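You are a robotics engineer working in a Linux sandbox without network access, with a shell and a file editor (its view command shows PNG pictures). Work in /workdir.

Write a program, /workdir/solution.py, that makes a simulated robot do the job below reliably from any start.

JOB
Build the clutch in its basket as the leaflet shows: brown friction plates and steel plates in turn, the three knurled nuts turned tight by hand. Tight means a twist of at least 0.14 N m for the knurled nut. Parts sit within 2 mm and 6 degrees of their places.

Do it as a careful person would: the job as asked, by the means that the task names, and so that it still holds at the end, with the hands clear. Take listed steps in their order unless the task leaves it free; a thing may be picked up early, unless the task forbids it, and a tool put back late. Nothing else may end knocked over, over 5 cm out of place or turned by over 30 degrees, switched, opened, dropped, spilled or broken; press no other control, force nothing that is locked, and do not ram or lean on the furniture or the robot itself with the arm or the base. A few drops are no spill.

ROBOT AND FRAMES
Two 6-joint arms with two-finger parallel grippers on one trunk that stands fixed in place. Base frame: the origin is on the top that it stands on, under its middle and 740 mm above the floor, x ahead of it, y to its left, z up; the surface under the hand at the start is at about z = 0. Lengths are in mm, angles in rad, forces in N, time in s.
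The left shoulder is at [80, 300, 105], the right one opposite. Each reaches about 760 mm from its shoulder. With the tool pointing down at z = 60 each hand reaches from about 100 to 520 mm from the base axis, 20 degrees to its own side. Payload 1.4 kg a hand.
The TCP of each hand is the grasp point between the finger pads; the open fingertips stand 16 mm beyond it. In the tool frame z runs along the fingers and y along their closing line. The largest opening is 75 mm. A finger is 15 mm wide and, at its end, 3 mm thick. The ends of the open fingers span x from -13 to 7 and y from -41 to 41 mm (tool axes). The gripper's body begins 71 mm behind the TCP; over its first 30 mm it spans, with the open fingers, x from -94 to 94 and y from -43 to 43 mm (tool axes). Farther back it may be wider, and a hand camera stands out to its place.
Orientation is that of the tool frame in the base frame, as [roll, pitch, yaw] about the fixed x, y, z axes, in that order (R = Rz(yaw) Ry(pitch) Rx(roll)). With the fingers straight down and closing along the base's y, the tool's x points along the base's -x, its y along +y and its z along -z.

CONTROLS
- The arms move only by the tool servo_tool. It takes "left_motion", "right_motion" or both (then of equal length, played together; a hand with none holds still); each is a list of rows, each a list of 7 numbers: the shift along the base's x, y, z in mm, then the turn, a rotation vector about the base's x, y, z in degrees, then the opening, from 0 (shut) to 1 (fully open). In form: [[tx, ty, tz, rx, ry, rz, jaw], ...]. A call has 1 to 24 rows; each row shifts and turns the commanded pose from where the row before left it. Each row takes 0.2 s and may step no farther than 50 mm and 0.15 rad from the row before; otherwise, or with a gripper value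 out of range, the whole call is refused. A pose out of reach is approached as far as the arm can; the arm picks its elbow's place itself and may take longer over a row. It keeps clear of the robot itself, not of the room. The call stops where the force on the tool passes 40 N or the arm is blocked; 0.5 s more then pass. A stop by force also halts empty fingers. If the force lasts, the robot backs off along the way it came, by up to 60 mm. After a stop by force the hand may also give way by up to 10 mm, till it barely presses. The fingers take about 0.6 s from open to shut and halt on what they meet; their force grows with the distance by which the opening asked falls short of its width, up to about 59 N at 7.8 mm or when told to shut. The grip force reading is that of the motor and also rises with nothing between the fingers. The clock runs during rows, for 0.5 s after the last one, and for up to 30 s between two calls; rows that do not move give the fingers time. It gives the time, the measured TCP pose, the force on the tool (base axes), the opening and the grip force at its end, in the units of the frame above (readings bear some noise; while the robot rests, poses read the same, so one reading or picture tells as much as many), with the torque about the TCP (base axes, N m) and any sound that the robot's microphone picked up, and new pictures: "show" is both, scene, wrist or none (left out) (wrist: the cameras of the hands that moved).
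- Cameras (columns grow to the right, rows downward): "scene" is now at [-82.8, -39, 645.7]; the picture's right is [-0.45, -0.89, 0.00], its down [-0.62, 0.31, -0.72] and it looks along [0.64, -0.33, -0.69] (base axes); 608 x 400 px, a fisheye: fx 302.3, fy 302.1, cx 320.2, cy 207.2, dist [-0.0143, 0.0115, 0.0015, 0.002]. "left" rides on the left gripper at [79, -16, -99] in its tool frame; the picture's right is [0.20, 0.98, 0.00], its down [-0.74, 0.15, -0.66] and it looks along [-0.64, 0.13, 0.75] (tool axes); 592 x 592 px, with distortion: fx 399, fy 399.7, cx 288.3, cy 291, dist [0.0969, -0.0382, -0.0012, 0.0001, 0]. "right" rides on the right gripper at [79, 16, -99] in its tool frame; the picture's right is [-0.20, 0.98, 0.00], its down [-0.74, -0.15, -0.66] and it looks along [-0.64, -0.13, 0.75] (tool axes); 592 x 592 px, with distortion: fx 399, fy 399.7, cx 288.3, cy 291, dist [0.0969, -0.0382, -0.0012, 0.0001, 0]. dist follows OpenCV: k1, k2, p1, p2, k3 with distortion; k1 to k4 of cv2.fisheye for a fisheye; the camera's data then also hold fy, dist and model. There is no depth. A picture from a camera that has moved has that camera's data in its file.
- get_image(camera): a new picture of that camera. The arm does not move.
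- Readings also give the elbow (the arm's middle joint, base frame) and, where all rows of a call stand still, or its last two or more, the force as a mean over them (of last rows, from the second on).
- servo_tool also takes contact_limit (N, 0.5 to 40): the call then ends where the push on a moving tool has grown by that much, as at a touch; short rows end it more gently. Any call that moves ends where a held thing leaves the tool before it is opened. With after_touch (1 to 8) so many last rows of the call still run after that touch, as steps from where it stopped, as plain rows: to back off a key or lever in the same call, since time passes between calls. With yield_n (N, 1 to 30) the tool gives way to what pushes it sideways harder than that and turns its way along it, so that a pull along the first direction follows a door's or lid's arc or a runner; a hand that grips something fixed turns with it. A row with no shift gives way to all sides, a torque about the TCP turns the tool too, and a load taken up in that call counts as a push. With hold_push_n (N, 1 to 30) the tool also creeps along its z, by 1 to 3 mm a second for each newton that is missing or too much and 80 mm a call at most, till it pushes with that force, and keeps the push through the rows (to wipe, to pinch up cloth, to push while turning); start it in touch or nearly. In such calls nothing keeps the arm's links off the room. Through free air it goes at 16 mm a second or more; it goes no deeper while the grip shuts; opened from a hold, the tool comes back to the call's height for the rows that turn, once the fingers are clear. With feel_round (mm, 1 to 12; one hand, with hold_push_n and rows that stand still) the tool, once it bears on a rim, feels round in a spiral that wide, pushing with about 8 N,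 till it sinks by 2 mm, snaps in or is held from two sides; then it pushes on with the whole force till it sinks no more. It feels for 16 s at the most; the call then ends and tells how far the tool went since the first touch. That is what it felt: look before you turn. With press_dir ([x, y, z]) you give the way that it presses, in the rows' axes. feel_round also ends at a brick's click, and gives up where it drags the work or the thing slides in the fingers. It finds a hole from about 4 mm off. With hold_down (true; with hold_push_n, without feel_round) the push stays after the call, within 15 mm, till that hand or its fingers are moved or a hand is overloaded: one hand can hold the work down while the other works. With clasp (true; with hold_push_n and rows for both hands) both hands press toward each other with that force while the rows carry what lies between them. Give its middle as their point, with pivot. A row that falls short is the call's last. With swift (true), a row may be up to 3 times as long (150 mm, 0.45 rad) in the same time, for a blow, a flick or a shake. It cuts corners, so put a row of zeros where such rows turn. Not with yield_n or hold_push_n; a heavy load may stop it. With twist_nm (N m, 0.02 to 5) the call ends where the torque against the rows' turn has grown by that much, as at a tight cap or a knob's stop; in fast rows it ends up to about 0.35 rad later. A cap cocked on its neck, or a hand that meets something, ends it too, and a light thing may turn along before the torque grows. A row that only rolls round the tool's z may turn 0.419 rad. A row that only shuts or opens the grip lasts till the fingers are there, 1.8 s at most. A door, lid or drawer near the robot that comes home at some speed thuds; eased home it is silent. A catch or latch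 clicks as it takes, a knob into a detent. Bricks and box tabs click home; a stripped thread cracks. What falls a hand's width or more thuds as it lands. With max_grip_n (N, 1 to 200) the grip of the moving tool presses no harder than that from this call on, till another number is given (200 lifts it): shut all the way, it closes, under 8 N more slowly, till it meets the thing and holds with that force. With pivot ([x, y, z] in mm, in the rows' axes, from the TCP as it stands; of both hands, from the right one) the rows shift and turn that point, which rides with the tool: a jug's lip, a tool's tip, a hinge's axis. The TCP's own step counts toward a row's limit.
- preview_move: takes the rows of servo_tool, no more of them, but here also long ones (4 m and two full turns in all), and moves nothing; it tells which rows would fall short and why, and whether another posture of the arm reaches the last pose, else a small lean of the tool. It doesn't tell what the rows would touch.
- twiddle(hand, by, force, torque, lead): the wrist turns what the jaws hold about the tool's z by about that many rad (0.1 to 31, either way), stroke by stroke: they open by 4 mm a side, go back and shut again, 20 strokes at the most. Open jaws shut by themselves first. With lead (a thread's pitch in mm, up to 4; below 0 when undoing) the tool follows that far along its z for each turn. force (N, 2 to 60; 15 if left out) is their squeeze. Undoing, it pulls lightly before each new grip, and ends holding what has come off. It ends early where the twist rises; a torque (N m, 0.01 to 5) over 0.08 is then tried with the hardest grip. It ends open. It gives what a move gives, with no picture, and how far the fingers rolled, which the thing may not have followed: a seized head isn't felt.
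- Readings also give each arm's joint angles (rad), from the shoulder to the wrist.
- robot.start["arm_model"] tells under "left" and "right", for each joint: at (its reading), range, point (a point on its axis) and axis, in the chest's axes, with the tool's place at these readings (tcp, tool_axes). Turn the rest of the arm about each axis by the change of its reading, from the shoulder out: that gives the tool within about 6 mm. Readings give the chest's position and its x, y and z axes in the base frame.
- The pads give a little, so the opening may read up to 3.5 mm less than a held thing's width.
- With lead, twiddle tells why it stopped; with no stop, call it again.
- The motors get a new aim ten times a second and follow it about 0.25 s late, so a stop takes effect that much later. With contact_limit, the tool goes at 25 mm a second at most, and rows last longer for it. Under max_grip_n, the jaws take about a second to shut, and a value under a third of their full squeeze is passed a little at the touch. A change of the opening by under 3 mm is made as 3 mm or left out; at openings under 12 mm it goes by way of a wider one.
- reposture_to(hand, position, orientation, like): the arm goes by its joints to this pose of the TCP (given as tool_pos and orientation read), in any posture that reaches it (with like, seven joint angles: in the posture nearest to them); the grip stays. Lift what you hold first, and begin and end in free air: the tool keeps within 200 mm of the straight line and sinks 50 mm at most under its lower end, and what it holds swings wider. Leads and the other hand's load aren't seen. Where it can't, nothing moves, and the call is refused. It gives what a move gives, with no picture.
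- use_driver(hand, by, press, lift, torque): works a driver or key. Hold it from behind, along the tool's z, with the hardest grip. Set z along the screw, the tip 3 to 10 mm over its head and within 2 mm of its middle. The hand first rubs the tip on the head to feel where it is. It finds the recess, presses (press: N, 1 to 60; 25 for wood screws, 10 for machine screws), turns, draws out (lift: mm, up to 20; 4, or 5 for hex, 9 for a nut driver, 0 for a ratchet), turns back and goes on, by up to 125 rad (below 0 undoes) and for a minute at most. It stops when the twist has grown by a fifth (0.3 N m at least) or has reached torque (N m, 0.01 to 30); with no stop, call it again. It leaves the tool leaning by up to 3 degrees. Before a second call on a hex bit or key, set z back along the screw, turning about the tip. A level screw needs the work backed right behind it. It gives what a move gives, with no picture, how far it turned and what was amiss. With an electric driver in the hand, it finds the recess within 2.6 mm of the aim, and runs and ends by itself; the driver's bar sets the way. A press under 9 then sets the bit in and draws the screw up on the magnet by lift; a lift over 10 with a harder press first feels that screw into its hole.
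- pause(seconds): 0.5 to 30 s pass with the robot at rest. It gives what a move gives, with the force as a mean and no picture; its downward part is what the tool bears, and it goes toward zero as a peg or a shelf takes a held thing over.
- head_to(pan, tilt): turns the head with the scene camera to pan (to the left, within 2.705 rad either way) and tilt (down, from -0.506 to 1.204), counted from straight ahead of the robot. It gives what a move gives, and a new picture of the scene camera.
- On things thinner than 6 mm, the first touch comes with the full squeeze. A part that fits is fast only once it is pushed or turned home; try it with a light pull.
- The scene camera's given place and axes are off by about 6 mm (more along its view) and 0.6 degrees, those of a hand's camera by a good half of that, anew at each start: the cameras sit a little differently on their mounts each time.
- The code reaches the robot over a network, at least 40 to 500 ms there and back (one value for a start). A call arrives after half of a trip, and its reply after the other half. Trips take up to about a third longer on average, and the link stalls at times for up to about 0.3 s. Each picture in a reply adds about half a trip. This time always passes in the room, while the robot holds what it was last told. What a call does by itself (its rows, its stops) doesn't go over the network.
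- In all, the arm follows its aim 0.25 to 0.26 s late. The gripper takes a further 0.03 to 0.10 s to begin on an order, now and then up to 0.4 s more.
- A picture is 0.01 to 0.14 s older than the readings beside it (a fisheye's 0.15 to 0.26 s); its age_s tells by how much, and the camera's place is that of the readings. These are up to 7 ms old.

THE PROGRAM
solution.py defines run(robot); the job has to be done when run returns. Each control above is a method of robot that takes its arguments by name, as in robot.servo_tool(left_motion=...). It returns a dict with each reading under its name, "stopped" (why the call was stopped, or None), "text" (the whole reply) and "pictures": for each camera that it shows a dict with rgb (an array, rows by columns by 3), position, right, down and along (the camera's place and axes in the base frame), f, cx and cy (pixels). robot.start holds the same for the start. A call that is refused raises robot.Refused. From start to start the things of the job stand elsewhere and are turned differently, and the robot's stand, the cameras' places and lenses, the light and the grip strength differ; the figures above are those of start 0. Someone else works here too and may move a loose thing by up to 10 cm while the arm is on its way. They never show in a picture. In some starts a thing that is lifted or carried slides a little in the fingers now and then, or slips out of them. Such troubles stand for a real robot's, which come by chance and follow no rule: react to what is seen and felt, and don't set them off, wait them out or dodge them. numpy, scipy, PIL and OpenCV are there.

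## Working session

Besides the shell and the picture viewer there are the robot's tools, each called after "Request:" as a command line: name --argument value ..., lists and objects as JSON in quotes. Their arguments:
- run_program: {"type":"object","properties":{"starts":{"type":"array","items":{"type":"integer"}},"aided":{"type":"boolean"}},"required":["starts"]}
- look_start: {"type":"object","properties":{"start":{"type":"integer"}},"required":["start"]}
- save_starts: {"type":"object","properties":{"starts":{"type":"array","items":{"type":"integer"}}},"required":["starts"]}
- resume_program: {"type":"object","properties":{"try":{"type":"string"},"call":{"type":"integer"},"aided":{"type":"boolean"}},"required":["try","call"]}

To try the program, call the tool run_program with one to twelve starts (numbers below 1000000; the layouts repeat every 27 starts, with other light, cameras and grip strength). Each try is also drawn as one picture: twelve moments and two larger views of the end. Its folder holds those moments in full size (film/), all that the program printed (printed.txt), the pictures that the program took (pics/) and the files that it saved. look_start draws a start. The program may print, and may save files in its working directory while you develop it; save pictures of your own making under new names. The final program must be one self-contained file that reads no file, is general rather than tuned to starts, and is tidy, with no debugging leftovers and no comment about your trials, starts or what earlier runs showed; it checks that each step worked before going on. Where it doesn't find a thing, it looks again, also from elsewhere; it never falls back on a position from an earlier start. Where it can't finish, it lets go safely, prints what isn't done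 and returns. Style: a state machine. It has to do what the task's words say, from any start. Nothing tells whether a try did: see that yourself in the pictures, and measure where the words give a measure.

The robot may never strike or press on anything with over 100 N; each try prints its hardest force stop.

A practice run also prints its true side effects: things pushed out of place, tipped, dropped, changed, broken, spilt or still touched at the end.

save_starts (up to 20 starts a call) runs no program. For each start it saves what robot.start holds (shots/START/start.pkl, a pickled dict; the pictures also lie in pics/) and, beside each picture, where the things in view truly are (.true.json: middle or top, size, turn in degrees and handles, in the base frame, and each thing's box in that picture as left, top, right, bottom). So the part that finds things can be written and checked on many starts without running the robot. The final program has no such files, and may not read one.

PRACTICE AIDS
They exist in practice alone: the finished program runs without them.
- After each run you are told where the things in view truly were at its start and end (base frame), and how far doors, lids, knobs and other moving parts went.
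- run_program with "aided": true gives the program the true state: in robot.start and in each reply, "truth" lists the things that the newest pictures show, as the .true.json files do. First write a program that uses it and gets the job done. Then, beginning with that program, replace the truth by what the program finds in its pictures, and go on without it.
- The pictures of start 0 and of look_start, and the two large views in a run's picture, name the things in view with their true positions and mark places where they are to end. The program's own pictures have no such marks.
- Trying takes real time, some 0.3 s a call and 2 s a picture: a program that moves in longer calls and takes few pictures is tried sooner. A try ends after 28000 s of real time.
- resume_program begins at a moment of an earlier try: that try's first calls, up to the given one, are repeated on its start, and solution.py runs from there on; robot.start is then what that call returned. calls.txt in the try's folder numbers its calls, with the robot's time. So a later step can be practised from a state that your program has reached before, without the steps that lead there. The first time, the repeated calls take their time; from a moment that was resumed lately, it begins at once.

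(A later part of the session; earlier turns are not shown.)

```bash
cd /workdir && ls && wc -l src/*
```

```text
build.sh
dev
keep
pics
runs
shots
solution.py
src
start0
   107 src/a_geometry.py
   272 src/b_shapes.py
   221 src/c_vision.py
   191 src/d_arm.py
   470 src/e_plan.py
   358 src/f_find.py
   354 src/g_world.py
   556 src/h_job.py
  2529 total
```

```bash
cd /workdir && cat src/f_find.py src/g_world.py
```

```text
# ---------------------------------------------------------------- finding things

RING = Shape(3).circle(51, 0)
BAND = Shape(3).circle(51, 0).circle(38.5, 0)
ASKEW = [np.eye(3)] + [rot(rz(a) @ [0.19 * k, 0, 0]) for k in range(1, 7) for a in np.linspace(0, 2 * pi, 5 * k + 2)[1:]]
LYING = [rz(radians(a)) @ ry(pi / 2) for a in range(0, 360, 20)]
LEANING = [rz(radians(a)) @ ry(radians(t)) for t, step in ((25, 60), (48, 36), (70, 30), (115, 36))
           for a in range(0, 360, step)]
FOUND, CLEAR = 0.42, 0.62       # the scores at which a part's model counts as fitting, and as fitting beyond doubt


def on_bench(P, margin=0):
    return np.all((P[..., :2] > BENCH[0] + margin) & (P[..., :2] < BENCH[1] - margin), axis=-1)


def plan_grid(low, high, step, z):
    X, Y = np.meshgrid(np.arange(low[0], high[0], step), np.arange(low[1], high[1], step))
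    return np.dstack([X, Y, 0 * X + z])


def tints(view, table_points=None):
    """Redness, blueness and brightness of each pixel as logarithms, counted from those of the table, and its glare."""
    if 'tints' not in view.cache:
        g = np.log(cv2.GaussianBlur(view.rgb.astype(np.float32), (0, 0), 0.7 if view.fisheye else 1.2) + 6)
        tint = np.dstack([g[..., 0] - g[..., 1], g[..., 2] - g[..., 1], g[..., 1]])
        if table_points is None:
            table_points = view.ground(pixel_grid(view, 10), 0)
            table_points = table_points[on_bench(table_points)]
            table_points = table_points[view.shows(table_points)]
        values = sample(tint, view.project(table_points)) if len(table_points) else tint[::8, ::8].reshape(-1, 3)
        values = values[(values[:, 2] > 3.9) & (np.abs(values[:, :2]).max(1) < 0.45)]
        table = [-0.1, -0.05, 4.8]
        if len(values) > 30:
            greenness = -values[:, 0] - values[:, 1]
            greenest = values[(greenness > np.percentile(greenness, 50)) & (values[:, 0] < np.percentile(values[:, 0], 60))]
            table = np.median(greenest if len(greenest) else values, 0)
        view.cache['tints'] = np.dstack([tint - np.float32(table), g[..., 1] > np.log(249)])
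    return view.cache['tints']


def coloured(tint, colour):
    red, blue, bright, glare = np.moveaxis(tint, -1, 0)
    if colour == 'glare':
        return glare > 0.5
    if colour == 'red':
        return (red > 0.45) & (red + 2 * blue > 0.35)
    if colour == 'yellow':
        return (blue < -0.38) & (red < -0.8 * blue - 0.12) & (red > 0.02)
    if colour == 'brown':
        return (red > 0.33) & (red > -0.9 * blue) & (red + 2 * blue < 0.35)
    if colour == 'cream':
        return (red > 0.07) & (red < 0.33) & (blue < -0.03) & (blue > -0.45) & (bright > 0.15)
    if colour == 'blue':
        return (blue > 0.25) & (red < -0.2)
    if colour == 'table':
        return (np.abs(red + blue) < 0.06) & (np.abs(red) < 0.11) & (np.abs(bright) < 0.7) & (glare < 0.5)
    metal = (red + blue > 0.07) & (blue > -0.04) & (red > 0.02) & (red < 0.3) & (blue < 0.35)
    return metal | (bright < -1.25) if colour == 'metal' else metal & (bright < 0.25)


def find_fixture(view):
    """The fixture's pose in the base frame, from a picture of the scene camera."""
    step, half = 6, 70
    grid = plan_grid((-400, -950), (1050, 950), step, 10)
    uv = view.project(grid)
    ahead = plan_grid((80, -400), (500, 400), 10, 0).reshape(-1, 3)
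    tint = sample(tints(view, ahead[view.framed(view.project(ahead))]), uv)
    picture = np.float32(np.dstack([coloured(tint, 'cream'), coloured(tint, 'blue')]) & view.framed(uv)[..., None])
    guesses = []
    for yaw in radians(np.arange(0, 360, 5)):
        P = plan_grid([-half * step] * 2, [half * step + 1] * 2, step, 0) @ rz(yaw)
        x, y = P[..., 0], np.abs(P[..., 1])
        rack = np.maximum(np.abs(x - 135) - 22, np.abs(y - 240) - 150)
        stand = np.min([norm(P[..., :2] - at, axis=-1) for at in STANDS], axis=0)
        cream = 1.0 * ((rack < 0) | (stand < 24)) - 0.8 * (((rack > 5) & (rack < 30)) | ((stand > 30) & (stand < 42)))
        square = np.maximum(np.abs(x), y)
        blue = 3.0 * (square < 70) - 1.5 * ((square > 80) & (square < 110))
        _, score, _, (i, j) = cv2.minMaxLoc(cv2.matchTemplate(picture, np.float32(np.dstack([cream, blue])), cv2.TM_CCORR))
        guesses.append((score, pose(rz(yaw), grid[j + half, i + half] * [1, 1, 0])))
    fits = [view.fit(Fixture(), T, spread(15, 6, 0.7, 4), sigmas=(5, 4, 3, 2, 1.5, 1, 0.7))
            for _, T in sorted(guesses, key=lambda g: -g[0])[:2]]
    return max(fits, key=lambda f: f.score)


def find_leaflet(view):
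    guesses = [pose(None, (222, y, 0)) for y in range(-120, 141, 12)]
    fits = [view.fit(LEAFLET, T, spread(15, 1, 0.5, 3), sigmas=(4, 2, 1)) for T in guesses]

    def contrast(fit):
        """Paper inside the outline, something darker outside."""
        heights = np.linspace(0.1, 0.9, 9)
        sides = [np.c_[134 * heights, 0 * heights + y, 265 * heights] for y in (-204, 204, -219, 219)]
        bright = [sample(tints(view), view.project(apply(fit.T, P)))[:, 2] for P in sides]
        return np.clip(np.r_[bright[0] - bright[2], bright[1] - bright[3]], -0.3, 0.3).mean()

    return max(fits, key=lambda f: f.score + 2 * contrast(f))


def agreement(view, shape, T, but=None):
    """How well the picture's edges run along the shape's."""
    P, D = view.edges(shape, T, but)
    if len(P) < 8:
        return 0.0
    uv, n = view.trace(apply(T, P), D @ T[:3, :3].T)
    return (sample(view.grain(), uv) * np.c_[n[:, 0] ** 2 - n[:, 1] ** 2, 2 * n[:, 0] * n[:, 1]]).sum(1).mean()


def share(view, colour, P, but=None):
    """The share of the points P, as far as they show, that have a colour."""
    P = P[view.shows(P, but)] if len(P) else P
    return coloured(sample(tints(view), view.project(P)), colour).mean() if len(P) else 0.0


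def hoop(T, radius):
    a = np.linspace(0, 2 * pi, 61)[1:]
    return apply(T, np.c_[radius * cos(a), radius * sin(a), 0 * a])


def pixel_grid(view, step):
    return plan_grid((step / 2, step / 2), view.rgb.shape[1::-1], step, 0)[..., :2].reshape(-1, 2)


def ring_places(view, z):
    """Where circles of a plate's size show at about the height z."""
    step = 2.0
    corners = view.ground(pixel_grid(view, 24), z)
    corners = corners[on_bench(corners) & (norm(corners - view.eye, axis=1) < SIGHT)]
    if len(corners) < 4:
        return []
    grid = plan_grid(corners.min(0) - 50, corners.max(0) + 50, step, z)
    uv = view.project(grid)
    flat = sample(cv2.GaussianBlur(view.soft, (0, 0), 1.2), uv)
    gx, gy = cv2.Sobel(flat, -1, 1, 0) / 8, cv2.Sobel(flat, -1, 0, 1) / 8
    xx, yy, xy = (gx * gx).sum(2), (gy * gy).sum(2), (gx * gy).sum(2)
    m = np.sqrt(xx + yy) + 1e-6
    weight = np.float32(view.framed(uv)) / ((m + 6) * m)
    X, Y = np.meshgrid(*[np.arange(-58, 59, step)] * 2)
    r = np.hypot(X, Y) + 1e-6
    band = np.exp(-0.5 * ((r - 51) / 1.6) ** 2)
    kernels = np.float32([X * X - Y * Y, 2 * X * Y] / r ** 2 * band / band.sum())
    match = sum(cv2.filter2D(image * weight, -1, kernel, borderType=cv2.BORDER_CONSTANT)
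                for image, kernel in zip((xx - yy, 2 * xy), kernels))
    brown = np.float32(coloured(sample(tints(view), uv), 'brown') & view.framed(uv))
    lining = np.float32(np.abs(r - 44.7) < 5.5)
    match += 0.5 * cv2.filter2D(brown, -1, (lining - 0.5 * (r < 58) * (1 - lining)) / lining.sum(), borderType=cv2.BORDER_CONSTANT)
    peaks = (match == cv2.dilate(match, np.ones((13, 13)))) & (match > 0.1)
    return list(grid[peaks][np.argsort(-match[peaks])][:10])


def fringe(view, kind, T, but):
    """Points just outside a part's outline, but for those that others of its kind stand behind."""
    skin = apply(T, kind.shape.skin(2))
    hull = view.project(skin)
    hull = hull[ConvexHull(hull).vertices]
    along = np.r_[0, np.cumsum(norm(np.roll(hull, -1, 0) - hull, axis=1))]
    uv = np.c_[[np.interp(np.linspace(0, along[-1], 60), along, np.r_[c, c[0]]) for c in hull.T]].T
    uv += unit(uv - uv.mean(0)) * (2.5 + view.scale(T[:3, 3]))
    rays = view.rays(uv)
    for owner, shape, other in view.solids:
        if shape is kind.shape and owner is not but and len(rays):
            rays = rays[~view.behind(shape, other, view.eye + 1000 * rays)]
    return view.eye + rays * norm(T[:3, 3] - view.eye)


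def buried(kind, T):
    """Whether a small part would lie inside a rack, and not upright in its row of holes."""
    x, y, z = np.abs(apply(T, kind.shape.skin(2)) - (135, 0, 0)).T
    return np.mean((x < 20) & (np.abs(y - 240) < 148) & (z < 10)) > 0.15 and (abs(T[0, 3] - 135) > 5 or tilt(T) % 170 > 10)


def ripple(view, T):
    """How uneven the nut's flat top shows. Its other end, with the collar, has much the same outline, but shows rings."""
    if T[:3, 2] @ unit(view.eye - T[:3, 3]) < 0.35 or view.scale(T[:3, 3]) < 1.7:
        return 0.0
    face = T @ pose(None, NUT.half * UP)
    rings = [sample(tints(view), view.project(hoop(face, r)))[:, 2] for r in np.linspace(4.6, 8.2, 5)]
    return np.abs(np.diff(rings, 2, axis=0)).mean()


def rating(view, kind, fit, but=None):
    """The fit with its score cut down where the picture lacks the part's colour.

    Dark metal has faint edges on the table; it gains where its colour ends at its outline.
    """
    if fit.count < (80 if kind in PLATES else 30) or (kind in SMALL and buried(kind, fit.T)):
        return Fit(fit.T)
    score = fit.score
    if kind in PLATES:
        if but is None and abs(unit(view.eye - fit.T[:3, 3]) @ fit.T[:3, 2]) < 0.25:
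            return Fit(fit.T)
        face = hoop(lifted(fit.T, -4 if kind is PRESSURE else kind.half), 45)
        brown = share(view, 'brown', face, but)
        colour = brown / 0.4 if kind is FRICTION else 1.3 - 2 * brown - 1.5 * share(view, 'table', face, but)
    else:
        skin, round_it = apply(fit.T, kind.shape.skin(2) * [0.85, 0.85, 0.9]), fringe(view, kind, fit.T, but)
        colour = share(view, kind.colour, skin, but) / 0.5
        if kind.colour in ('red', 'yellow'):
            colour += share(view, 'glare', skin, but) * (colour > 0.3)
            colour = min(colour / 1.5, 1) - 0.7 * share(view, kind.colour, round_it, but)
        else:
            score += 0.25 * max(share(view, 'metal', skin, but) - share(view, 'metal', round_it, but) - 0.45, 0)
        if kind is NUT:
            score *= np.clip(1.5 - 10 * ripple(view, fit.T), 0.7, 1)
    return Fit(fit.T, score * np.clip(colour, 0, 1), fit.count, fit.info)


def plate_on(view, kind, rim):
    """The best fit of a kind of plate whose upper rim has about the given pose."""
    middle = pose(None, (0, 0, 4 if kind is PRESSURE else -kind.half))
    rims = [rim, pose(None, rim[:3, 3])] + ([rim @ pose(None, (0, 0, 6))] if kind is PRESSURE else [])
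    turns = np.arange(0, kind.fold, 6 if kind is PRESSURE else 4)
    poses = sorted((T @ middle @ pose(rz(radians(a))) for T in rims for a in turns),
                   key=lambda T: -agreement(view, kind.shape, T))
    return max((rating(view, kind, view.fit(kind.shape, T, spread(5, 8, 6, 5))) for T in poses[:2]), key=lambda f: f.score)


def plate_at(view, p):
    """The plate whose rim shows near the point p: its kind and its fit."""
    leans = [np.eye(3)] + [rot(rz(a) @ [0.2, 0, 0]) for a in np.arange(4) * pi / 2]
    rims = []
    for R in leans:
        rims.append(view.fit(RING, pose(R, p), spread(6, 8, 8, 1), sigmas=(5, 3, 2, 1)))
        if rims[0].score > 0.6 or rims[0].count < 25:
            break
    rim = max(rims, key=lambda f: f.score)
    if rim.score < 0.3 or rim.count < 25:
        return None, Fit(rim.T)
    if share(view, 'brown', hoop(rim.T, 45)) > 0.25:
        kinds = [FRICTION]
    else:
        kinds = [PRESSURE, STEEL] if share(view, 'metal', hoop(rim.T, 30)) > 0.6 else [STEEL, PRESSURE]
    found = []
    for kind in kinds:
        found.append((kind, plate_on(view, kind, rim.T)))
        if found[-1][1].score > 0.55:
            break
    return max(found, key=lambda f: f[1].score)


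def blobs(view, colour):
    """Patches of a colour, of about a small part's size, that no known thing accounts for: middle pixel and mask."""
    mask = coloured(tints(view), colour)
    v, u = np.nonzero(mask[::2, ::2])
    if not len(u):
        return []
    ground = view.ground(2 * np.c_[u, v], 2)
    free = on_bench(ground, 25) & (norm(ground - view.eye, axis=1) < SIGHT)
    plain = colour in ('grey', 'metal')
    dark = tints(view)[2 * v, 2 * u, 2] < -0.7
    for owner, shape, T in view.solids:
        # A small part may lie on the fixture or on a plate; there only a clear colour tells it from them.
        bears = isinstance(owner, Fixture) or (isinstance(owner, Part) and owner.kind in PLATES)
        if not bears or (plain and shape not in (STAND, RACK)):
            test = free & ~dark if shape in (FRICTION.shape, STEEL.shape) else free
            free[np.flatnonzero(test)[view.behind(shape, T, ground[test], 2.0)]] = False
    keep = np.zeros(mask[::2, ::2].shape, np.uint8)
    keep[v[free], u[free]] = 1
    mask = np.uint8(mask) & np.kron(keep, np.ones((2, 2), np.uint8))[:mask.shape[0], :mask.shape[1]]
    mask = cv2.morphologyEx(cv2.morphologyEx(mask, cv2.MORPH_CLOSE, np.ones((3, 3))), cv2.MORPH_OPEN, np.ones((5, 5)))
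    count, labels, stats, middles = cv2.connectedComponentsWithStats(mask)
    found = []
    for k in range(1, count):
        area = stats[k, cv2.CC_STAT_AREA] / view.scale(view.ground(middles[k], 10)) ** 2
        if (110 if plain else 70) < area < 1500 and view.framed(middles[k], 12):
            found.append((middles[k], labels == k))
    return found


def silhouette(view, kind, T):
    image = np.zeros(view.rgb.shape[:2], np.uint8)
    outline = cv2.convexHull(np.float32(view.project(apply(T, kind.shape.skin(2))).clip(-2000, 2000)))
    return cv2.fillConvexPoly(image, np.int32(16 * outline), 1, shift=4) > 0


def resting(kind, R, level):
    """The height of the middle of a part that lies on a level with the turn R."""
    return level - (kind.shape.skin(2) @ R[2]).min()


def seal_contrast(view, T):
    """How much darker than its races the bearing's seal shows."""
    face = T @ pose(None, (0, 0, 5 * np.sign(apply(inv(T), view.eye)[2])))
    outer, seal, inner = (np.median(sample(tints(view), view.project(hoop(face, r)))[:, 2]) for r in (11.8, 9, 6.1))
    return min(outer, inner) - seal


def leaning(T, slack=6):
    """Whether a part neither stands nor lies level."""
    return slack < tilt(T) % 90 < 90 - slack


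def levels(view, kind, pixel, floor):
    """The heights that a small part could stand on where a pixel shows it; floor has points on all that could bear it."""
    for x, y, z in POCKETS.get(kind, ()):
        if norm(np.cross((x, y, z + kind.half) - view.eye, view.rays(pixel))) < 5:
            return [z]
    found, floor = [], floor[norm(np.cross(floor - view.eye, view.rays(pixel)), axis=1) < 25]
    for level in np.arange(0.0, 100, 2):
        below = floor[np.abs(floor[:, :2] - view.ground(pixel, level + kind.half)[:2]).max(1) < 5, 2]
< truncated lines 301-457 >
...each of the right arm, where an arm could put a part down.

        R is the part's turn there, with x pointing away from the right arm's base.
        """
        kind, floor = part.kind, self.floor(part)
        places = [(*cell[:2], resting(kind, R, 0)) for cell in CELLS[self.seen & on_bench(CELLS, 80)]]
        spare = cKDTree(floor[:, :2]).query(np.reshape(places, (-1, 3))[:, :2])[0] - kind.radius - 6 * (kind is FRICTION)
        for at in STANDS if kind in PLATES else []:
            gaps = [norm(p.p[:2] - at) - p.kind.radius for p in self.parts if p is not part]
            places, spare = places + [(*at, 12 + kind.half)], np.r_[spare, min(gaps + [999]) - kind.radius]
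        places = np.reshape(places, (-1, 3))
        own, right = (norm((places - a.base())[:, :2], axis=1) for a in (arm, self.right))
        costs = ((right - 320) / 70) ** 2 + (np.maximum(own - 400, 0) / 60) ** 2 + norm(places - part.p, axis=1) / 150
        costs += np.maximum(45 - spare, 0) / 8 + np.where(spare < (8 if kind in PLATES else 18), np.inf, 0)
        costs[norm((places - part.p)[:, :2], axis=1) < 45] = np.inf
        goals = []
        while len(goals) < 3 and len(costs) and costs.min() < np.inf:
            best = costs.argmin()
            x, y, _ = places[best] - self.right.base()
            goals.append(Goal(pose(rz(np.arctan2(y, x)) @ R, places[best]), fall=9, cost=cost + costs[best]))
            costs[norm(places - places[best], axis=1) < 70] = np.inf
        return goals

    # -- the scene camera

    def find_bench(self):
        """Finds the fixture and the leaflet, turning the head where the first picture doesn't show them."""
        picture = self.robot.start['pictures']['scene']
        for pan in (-0.4, 0.1, -0.8, None):
            view = View(picture)
            fit = find_fixture(view)
            if fit.score > 0.36 and fit.count > 500:
                break
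            if pan is None:
                raise Trouble('the basket is not to be seen')
            picture = self.robot.head_to(pan=pan, tilt=0.9)['pictures']['scene']
        view.T = inv(fit.T) @ view.T
        stand = inv(pose(swing(fit.T[:3, 2], UP) @ fit.T[:3, :3], fit.T[:3, 3] * [1, 1, 0]))
        self.furniture = [(WALL, pose()), (BINS, pose()), (POLE, stand), (LEAFLET, find_leaflet(view).T)]
        for arm in self.arms:
            arm.stand = stand
            self.furniture.append((ARM_PLATE, stand @ pose(None, arm.foot * [1, 1, 0])))

    # -- the hands' cameras

    def find_mount(self, arm, picture):
        """Finds where the camera sits on the hand from where its picture shows the fingers."""
        view = View(picture)
        guesses = [pose(None, depth * view.T[:3, 2]) @ arm.reading for depth in range(-12, 13, 4)]
        fit = view.search(finger_shape(arm.width), guesses, spread(7, 7, 0.35, 0.35), 40)
        arm.mount = inv(fit.T if fit.score > 0.4 else arm.reading) @ view.T
        return fit.score > 0.6

    def stage(self, view, arm):
        """Gives a hand's picture its camera's true pose and the solids that stand in it."""
        tool = arm.tool()
        if self.load:
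            self.load.T = tool @ self.held
        view.T = tool @ arm.mount
        view.solids = [(arm, finger_shape(arm.width), tool), (arm, PALM, tool)]
        view.solids += [(self.fixture, shape, T) for shape, T in self.fixture.members]
        view.solids += [(part, part.kind.shape, part.T) for part in self.parts]
        view.solids += [(self, shape, T) for shape, T in self.furniture]
        view.solids += [(self, ARM_FOOT if a is arm else ARM_COLUMN, pose(None, a.base() * [1, 1, 0])) for a in self.arms]

    def fixture_in(self, view, arm, cov):
        """Fits the fixture to a hand's picture, searching as widely as the arm's errors call for."""
        own = self.fixture
        if not arm.calibrated:
            draws = np.random.default_rng(0).multivariate_normal(np.zeros(6), cov, 16)
            slid = sorted((view.slide(own, nudge(pose(), d), 90, own) for d in draws), key=lambda f: -f.score)
            fits = [view.fit(own, f.T, cov, pose(), (6, 4, 4, 2.5, 1.5, 1, 0.7), own) for f in slid[:4]]
            return max(fits, key=lambda f: f.score)
        middle = view.ground(view.centre * [1, 0.7], 20)
        A = np.c_[np.eye(3), np.cross(np.eye(3), middle).T]
        doubt = np.sqrt(np.trace(A @ cov @ A.T)) * view.scale(middle)
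        fit = view.fit(own, pose(), cov, but=own)
        if fit.count and fit.score < 0.45:
            wider = view.fit(own, view.slide(own, pose(), int(3 * doubt) + 3, own).T, cov, pose(), but=own)
            fit = max(fit, wider, key=lambda f: f.score)
        return fit

    def follow_basket(self, view):
        """Notes how the basket has turned on its base, with all that is built into it."""
        own = self.fixture
        fit = view.fit(BASKET, own.basket, spread(0.5, 0.3, 0.2, 2), but=own)
        if fit.score > 0.4 and fit.count > 250:
            turn = pose(rz(gap(own.basket, fit.T)[5]))
            own.basket = turn @ own.basket
            for part in self.parts:
                part.T = turn @ part.T if part.built else part.T

    def look(self, arm):
        """Takes a picture with a hand's camera, and corrects the arm's errors by the fixture in it."""
        view = View(arm.play([], 0, show='wrist')['pictures'][arm.hand])
        for again in (True, False):
            self.stage(view, arm)
            J, cov, before = arm.sensitivity(), arm.cov, arm.tool()
            fit = self.fixture_in(view, arm, J @ cov @ J.T)
            if fit.score < 0.36 or fit.count < (100 if arm.calibrated else 500):
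                return view
            arm.learn(J, fit)
            arm.calibrated = True
            if not again or norm(gap(before, arm.tool())[:3]) < 4:
                break
            arm.cov = cov
        self.stage(view, arm)
        if view.scale(HUB_TOP * UP) > 1.5:
            self.follow_basket(view)
            self.stage(view, arm)
        return view

    def revisit(self, view, part):
        """Fits a known part anew, and forgets it if it is plainly not there; tells whether it is in doubt."""
        kind, scale = part.kind, view.scale(part.p)
        shown = view.shows(apply(part.T, kind.shape.skin(4)), part).mean()
        if shown < 0.4 or scale < view.focal[0] / SIGHT:
            return False
        level = not leaning(part.T, 4)
        cov = spread(3, 0.1, 0.5, 8) if level and kind in SMALL else spread(3, 0.7, 2, 3) if level else spread(3, 2, 4, 4)
        fit = refit(view, part, cov)
        if fit.score < FOUND + 0.1:
            wider = rating(view, kind, view.search(kind.shape, [part.T], cov, int(7 * scale), part, True), part)
            fit = max(fit, wider, key=lambda f: f.score)
        if level and kind in SMALL and fit.count and not in_clutch(part):
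            fit = self.relevel(view, part, fit, cov)
        closer = scale * shown > 1.25 * part.sure
        if fit.score > FOUND + (0.08 if closer and shown > 0.7 else 0):
            if scale * shown > 0.75 * part.sure:
                part.T = grounded(view, kind, fit.T, self.floor(part))
                part.sure, part.score = scale * shown, fit.score
            part.view = view.given
        elif shown > 0.7 and (scale * shown > 0.6 * part.sure or fit.score < 0.15):
            self.parts.remove(part)
        doubted = part in self.parts and kind in SMALL and closer and fit.score < CLEAR and not in_clutch(part)
        view.solids = [s for s in view.solids if s[0] is not part]
        view.solids += [(part, kind.shape, part.T)] * (part in self.parts and not doubted)
        return doubted

    def relevel(self, view, part, fit, cov):
        """Tries a small part's fit on each height that it could stand on along the line of sight."""
        kind, pixel = part.kind, view.project(fit.T[:3, 3])
        heights = [resting(kind, fit.T[:3, :3], z) for z in levels(view, kind, pixel, self.floor(part))]
        others = [pose(fit.T[:3, :3], view.ground(pixel, z)) for z in heights if abs(z - fit.T[2, 3]) > 1.5]
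        fits = [rating(view, kind, view.fit(kind.shape, T, cov, but=part), part) for T in others]
        bonus = 0.04 if len(others) < len(heights) else -0.04
        return max([fit] + fits, key=lambda f: f.score + bonus * (f is fit))

    def discover(self, view, doubted):
        """Adds the parts that a picture shows and that are not known yet, or that it shows to be otherwise."""
        def add(kind, fit):
            if fit.score < FOUND:
                return
            fit.T = grounded(view, kind, fit.T, floor)
            p, skin = fit.T[:3, 3], apply(fit.T, kind.shape.skin(4))
            shown = view.shows(skin).mean()
            for part in [part for part in doubted if norm(np.cross(part.p - p, unit(p - view.eye))) < 11]:
                same = part.kind is kind and part.view is view.given and norm(part.p - p) < 2 and abs(tilt(part.T) - tilt(fit.T)) < 8
                if same or (part.view is view.given and fit.score < part.score + 0.01):
                    return
                self.parts = [other for other in self.parts if other is not part]
            rivals = self.parts + [ghost for ghost in self.ghosts if ghost.kind is kind]
            twin = any((part.kind in SMALL) == (kind in SMALL) and norm(part.p - p) < 11 for part in rivals)
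            if shown > 0.35 and not twin and skin[:, 2].min() > -4 and (kind in SMALL or skin[:, 2].min() < 20):
                self.parts.append(Part(kind, fit.T, view.scale(p) * shown, view.given, fit.score))
                view.solids.append((self.parts[-1], kind.shape, fit.T))

        def wanted(kind):
            return sum(p.built for p in self.parts if p.kind is kind) < kind.count

        floor = self.floor()
        for p in ring_places(view, 14) if any(map(wanted, PLATES)) else []:
            known = any(part.kind in PLATES and norm((part.p - p)[:2]) < 25 for part in self.parts)
            if not known and norm(p[:2]) > 60 and view.shows(hoop(pose(None, p), 45)).mean() > 0.33:
                add(*plate_at(view, p))
        floor = self.floor(*doubted)
        for colour, kinds in (('red', [SPRING]), ('yellow', [NUT]), ('metal', [BEARING, PIN, RETAINER])):
            kinds = list(filter(wanted, kinds))
            for pixel, mask in blobs(view, colour) if kinds else []:
                add(*small_part_at(view, kinds, pixel, mask, floor))

    def weed(self):
        """Drops the poorer of two parts in one place, and those that fit poorly where a kind seems to have too many."""
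        for a, b in combinations(sorted(self.loose(), key=lambda p: -p.score * p.sure), 2):
            if norm(a.p - b.p) < 6 and (a.kind in SMALL) == (b.kind in SMALL) and a in self.parts and b in self.parts:
                self.parts.remove(b)
        for kind in PLATES + SMALL:
            loose = sorted(self.loose(kind), key=lambda p: -p.score)
            accounted = sum(p.kind is kind for p in self.parts) - len(loose)
            for part in loose[max(kind.count - accounted, 0):]:
                if part.score < FOUND + 0.12:
                    self.parts.remove(part)

    def perceive(self, arm):
        """Looks, and brings what is known of the loose parts up to date."""
        view = self.look(arm)
        self.discover(view, [part for part in sorted(self.loose(), key=lambda p: -p.p[2]) if self.revisit(view, part)])
        self.weed()
        near = norm(CELLS - view.eye, axis=1) < SIGHT - 50
        near[near] = view.framed(view.project(CELLS[near]), 25)
        view.solids = [s for s in view.solids if s[1] not in (STAND, RACK, FRICTION.shape, STEEL.shape)]
        self.seen[near] |= view.shows(CELLS[near])
        return view

    def forget(self, part, radius):
        """Gives a part up, and with it what was known of the bench round it."""
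        self.parts = [p for p in self.parts if p is not part]
        self.seen[norm((CELLS - part.p)[:, :2], axis=1) < radius] = False

    def weigh(self, view, arm):
        """Finds how the part lies in the fingers; tells whether it is there.

        A spring's coils offer an edge to almost any pose, so its fit is kept close to the turn that it had.
        """
        part, tool = self.load, arm.tool()
        frame = np.kron(np.eye(2), tool[:3, :3])
        sizes = np.array([2, 1.2, 2, 3, 5, 3] if part.kind in PLATES else [2, 0.5, 2, 2, 6, 2]) * np.repeat([1, radians(1)], 3)
        cov, stiff = (frame @ np.diag((sizes * np.repeat([1, k], 3)) ** 2) @ frame.T for k in (1, 0.3))
        fit = refit(view, part, stiff if part.kind is SPRING else cov)
        if fit.score < 0.55:
            pad = pose(None, (0, 0, 12))
            guesses = [tool @ pad @ pose(ry(radians(a))) @ inv(pad) @ self.held for a in (0, -8, 8, -17, 17, -28, 28, -42, 42)]
            wider = rating(view, part.kind, view.search(part.kind.shape, guesses, cov, 28, but=part), part)
            fit = wider if wider.score > fit.score + 0.04 + 0.2 * norm(gap(part.T, wider.T)[3:]) else fit
        if fit.score < 0.33:
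            return False
        slid = max(norm(np.cross(fit.T[:3, 3] - part.p, unit(part.p - view.eye))) - 1.2, 0)
        part.T = view.ranged(fit.T, part.p, np.diag(0.5 + slid ** 2 * np.array([0.3, 0.3, 3]))) if part.kind in SMALL else fit.T
        self.held = inv(tool) @ part.T
        return True

    def seated(self, view, part, seat):
        """Finds how a part lies that has been let go over its seat."""
        part.T, cov = seat, spread(1.5, 2, 2, 3)
        fit = refit(view, part, cov)
        for height in (-3, 3, 7, 12, 18) if fit.score < 0.55 else ():
            other = rating(view, part.kind, view.fit(part.kind.shape, lifted(seat, height), cov, but=part), part)
            fit = other if other.score > fit.score + 0.04 else fit
        part.T = view.ranged(fit.T, seat[:3, 3], spread(0.5, 1.5, 0, 0)) if part.kind in SMALL else fit.T
        part.sure, part.view, part.score = view.scale(part.p), view.given, fit.score * (part.p[2] > seat[2, 3] - 2.5)

    def locate(self, part, views, poses):
        """Finds a part that has missed its seat, where two pictures agree on it; tells whether they do."""
        def support(T):
            part.T = T
            return sorted(refit(view, part, spread(0.7, 0.7, 1, 2)).score for view in views)[-2:][0]

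        floor, small = self.floor(part), part.kind in SMALL
        others = [other.p for other in self.parts if other is not part and (other.kind in SMALL) == small]
        for view in views:
            view.solids = [s for s in view.solids if s[0] is not part]
        for view in views[::-1] + [None]:
            part.score, part.T = max([(support(T), T) for T in poses] + [(0.0, pose())], key=lambda option: option[0])
            if part.score > FOUND + 0.05 or not view:
                return part.score > FOUND + 0.05
            poses = [T for T in strays(view, part.kind, floor) if all(norm(p - T[:3, 3]) > (12 if small else 3) for p in others)]
```

```bash
cd /workdir && sed -n 295,358p src/f_find.py; sed -n 1,100p src/g_world.py
```

```text
    for x, y, z in POCKETS.get(kind, ()):
        if norm(np.cross((x, y, z + kind.half) - view.eye, view.rays(pixel))) < 5:
            return [z]
    found, floor = [], floor[norm(np.cross(floor - view.eye, view.rays(pixel)), axis=1) < 25]
    for level in np.arange(0.0, 100, 2):
        below = floor[np.abs(floor[:, :2] - view.ground(pixel, level + kind.half)[:2]).max(1) < 5, 2]
        top = below.max() if len(below) else 0.0
        if (abs(top - level) <= 1 or level == 0) and all(abs(min(top, level + 1) - z) > 1.5 for z in found):
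            found.append(top if level else 0.0)
    return sorted(found)[:4]


def small_part_at(view, kinds, pixel, mask, floor):
    """The small part that a patch shows: its kind and its fit. It stands, it lies, or it leans on something."""
    def guess(kind, R, level):
        return pose(R, view.ground(pixel, resting(kind, R, level)))

    def rated(kind, fit):
        fit = rating(view, kind, fit)
        fit.score *= min(1.0, 0.35 + (silhouette(view, kind, fit.T) & mask).sum() / mask.sum() / 1.3)
        if kind is BEARING:
            fit.score *= np.clip(seal_contrast(view, fit.T) / 0.35, 0, 1)
        propped = norm(floor[floor[:, 2] > 4] - fit.T[:3, 3], axis=1).min() < np.hypot(kind.radius, kind.half) + 3
        fit.score -= 0.03 * (tilt(fit.T) % 174 > 6) + leaning(fit.T) * (0.07 * (kind.colour == 'grey') + 0.1 * (not propped))
        return kind, fit

    def tried(kind, turns, heights, cov, count):
        turns = [R for R in turns if R[2, 2] > -0.1 or not kind.either_way]
        slid = [view.slide(kind.shape, guess(kind, R, z), reach, level=True) for R, z in product(turns, heights)]
        return [rated(kind, view.fit(kind.shape, fit.T, cov, sigmas=(4, 3, 2.5, 1.5, 1, 0.7)))
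                for fit in sorted(slid, key=lambda f: -f.score)[:count]]

    reach, found = int(9 * view.scale(view.ground(pixel, 10))) + 2, []
    heights = {kind: levels(view, kind, pixel, floor) for kind in kinds}
    for kind in kinds:
        found += tried(kind, [np.eye(3), rx(pi)], heights[kind], spread(5, 0.15, 0.7, 1), 8)
    for kind in kinds if max(fit.score for _, fit in found) < CLEAR else []:
        found += tried(kind, LYING, heights[kind], spread(5, 0.15, 0.7, 15), 6) if kind is not RETAINER else []
        found += tried(kind, LEANING, heights[kind][:1], spread(5, 2, 15, 15), 5)
    return max(found, key=lambda f: f[1].score)


def strays(view, kind, floor):
    """The likeliest poses of a part that has fallen onto the basket or leans on it."""
    def weight(fit):
        return -fit.score * min(fit.count, 0.7 * len(shape.points))

    if kind in SMALL:
        places = [p for p in plan_grid((-45, -45), (46, 46), 15, 66).reshape(-1, 3) if norm(p[:2]) < 50]
        fits = [small_part_at(view, [kind], view.project(p), silhouette(view, kind, pose(None, p)), floor)[1]
                for p in places if view.framed(view.project(p), 20)]
    else:
        shape, coarse, rims, fits = RING if kind is PRESSURE else BAND, view.shrunk(3), [], []
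        for p in [75 * UP] + [rz(k * pi / 3) @ [70, 0, 55] for k in range(6)]:
            turns = [R for R in ASKEW if R[:, 2] @ unit(view.eye - p) > 0.25 and view.framed(view.project(p))]
            slid = [coarse.slide(shape, pose(R, view.eye + k * (p - view.eye)), int(45 * coarse.scale(p)))
                    for R, k in product(turns, (0.82, 0.91, 1, 1.1))]
            slid = [f for f in slid if 45 * sin(radians(tilt(f.T))) < f.T[2, 3] < 115]
            rims += [view.fit(shape, f.T, spread(8, 8, 7, 1), sigmas=(7, 5, 3, 2, 1)) for f in sorted(slid, key=weight)[:8]]
        while rims and len(fits) < 6:
            rim = min(rims, key=weight)
            fits.append(plate_on(view, kind, rim.T))
            rims = [other for other in rims if norm(gap(rim.T, other.T)[:3]) > 4]
    return [fit.T for fit in sorted(fits, key=lambda f: -f.score)[:5] if fit.score > 0.25]


# ---------------------------------------------------------------- what is known of the bench

CELLS = plan_grid(BENCH[0] + 10, BENCH[1], 20, 4).reshape(-1, 3)
PALM = Shape().block(box((-94, 7), (-45, 45), (-62.5, -180)))


def in_clutch(part):
    return norm(part.p[:2]) < 62 and part.p[2] > 25


def lies_on(a, b):
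    """Whether part a would be moved if part b were lifted."""
    if a is b or norm((a.p - b.p)[:2]) > a.kind.radius + b.kind.radius + 25:
        return False
    A, B = (apply(part.T, part.kind.shape.skin(2)) for part in (a, b))
    over, under = (P[cKDTree(Q[:, :2]).query(P[:, :2], distance_upper_bound=2.5)[0] < 9] for P, Q in ((A, B), (B, A)))
    if not len(over):
        return False
    if a.kind in SMALL and b.kind in PLATES and tilt(a.T) > 12:
        return over[:, 2].max() > under[:, 2].min()
    if b.kind in SMALL and a.kind in PLATES and tilt(b.T) > 12:
        return under[:, 2].max() <= over[:, 2].min()
    return over[:, 2].mean() > under[:, 2].mean()


def refit(view, part, cov):
    """Fits a part near its known pose; a fit from farther off counts only if it is clearly better."""
    best, kind = Fit(part.T), part.kind
    trials = [(part.T, sigmas, 0.015) for sigmas in ((1.5, 1, 0.7), (3, 2, 1.5, 1, 0.7), (6, 4, 2.5, 1.5, 1, 0.7))]
    if kind in SMALL and not kind.either_way:
        trials.append((part.T @ FLIP, (6, 4, 2.5, 1.5, 1, 0.7), 0.04))
    for T, sigmas, margin in trials:
        fit = rating(view, kind, view.fit(kind.shape, T, cov, sigmas=sigmas, but=part), part)
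        if fit.score > best.score + margin:
            best = fit
    if kind.fold and best.score:
        turns = [best.T @ pose(rz(radians(a))) for a in np.linspace(0, kind.fold, 12, endpoint=False)]
        T = max(turns, key=lambda T: agreement(view, kind.shape, T, part))
        fit = best if T is turns[0] else rating(view, kind, view.fit(kind.shape, T, cov, but=part), part)
        if fit.score > best.score + 0.015:
            best = fit
    return best


def sits(part, seat, proud=0.0):
    """Whether a part is seen in its seat; a small one's height and lean show less exactly than a plate's."""
    height, lean = (2.5, 7) if part.kind in SMALL else (1.7, 4.5)
    off, upright = part.p - seat[:3, 3], min(tilt(part.T), 180 - tilt(part.T) if part.kind.either_way else 180)
    return norm(off[:2]) < 2 and -height < off[2] < height + proud and upright < lean


def grounded(view, kind, T, floor):
    """Slides a small part's pose along the line of sight till it rests on what lies under it."""
    skin, ray = apply(T, kind.shape.skin(2)), unit(T[:3, 3] - view.eye)
    low = skin[skin[:, 2].argmin()]
    under = floor[(norm(floor[:, :2] - low[:2], axis=1) < 3) & (floor[:, 2] < low[2] + 4), 2]
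    air = min(low[2], low[2] - max(under, default=0.0), key=abs)
    return pose(None, -ray * air / ray[2]) @ T if kind in SMALL and abs(air) < 4 and (leaning(T) or low[2] < 4) else T


class World:
    """The arms, the fixture and the parts, as the pictures have shown them."""

    def __init__(self, robot):
        self.robot = robot
        self.right, self.left = self.arms = Arm(robot, 'right'), Arm(robot, 'left')
        self.fixture, self.furniture, self.parts = Fixture(), [], []
        self.ghosts = []                        # parts that have turned out to be none
        self.load = self.held = None            # the part in the hand, and its pose in the tool frame
        self.seen = np.zeros(len(CELLS), bool)

    def loose(self, kind=None):
        return [p for p in self.parts if not p.built and p is not self.load and kind in (None, p.kind)]

    def solids(self, arm, *but):
        """All that an arm has to keep clear of."""
        columns = [(ARM_COLUMN, pose(None, other.base() * [1, 1, 0])) for other in self.arms if other is not arm]
        parts = [(p.kind.shape, p.T) for p in self.parts if p not in but and p is not self.load]
        return self.fixture.members + self.furniture + columns + parts

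    def floor(self, *but):
        """Points on all that lies or stands on the table."""
        solids = self.solids(None, *but)
        return np.vstack([apply(T, shape.skin(4 if shape.size()[1] < 170 else 15)) for shape, T in solids])

    def likely(self, rounds):
        """The cells worth searching: first those round the fixture, later all."""
        x, y = np.abs(CELLS[:, :2] - (50, 0)).T
        near = ((x < 260) & (y < 520)) | (rounds > 1)
        taken = np.abs(CELLS[:, :2]).max(1) < 66
        for shape, T in self.furniture + [(ARM_COLUMN, pose(None, arm.base() * [1, 1, 0])) for arm in self.arms]:
            if shape is not ARM_PLATE:
                taken |= shape.hides(apply(inv(T), 1e4 * UP), apply(inv(T), CELLS), 5)
        return near & ~taken

    def spots(self, arm, part, R, cost=0.0):
        """Bare places within easy reach of the right arm, where an arm could put a part down.
```

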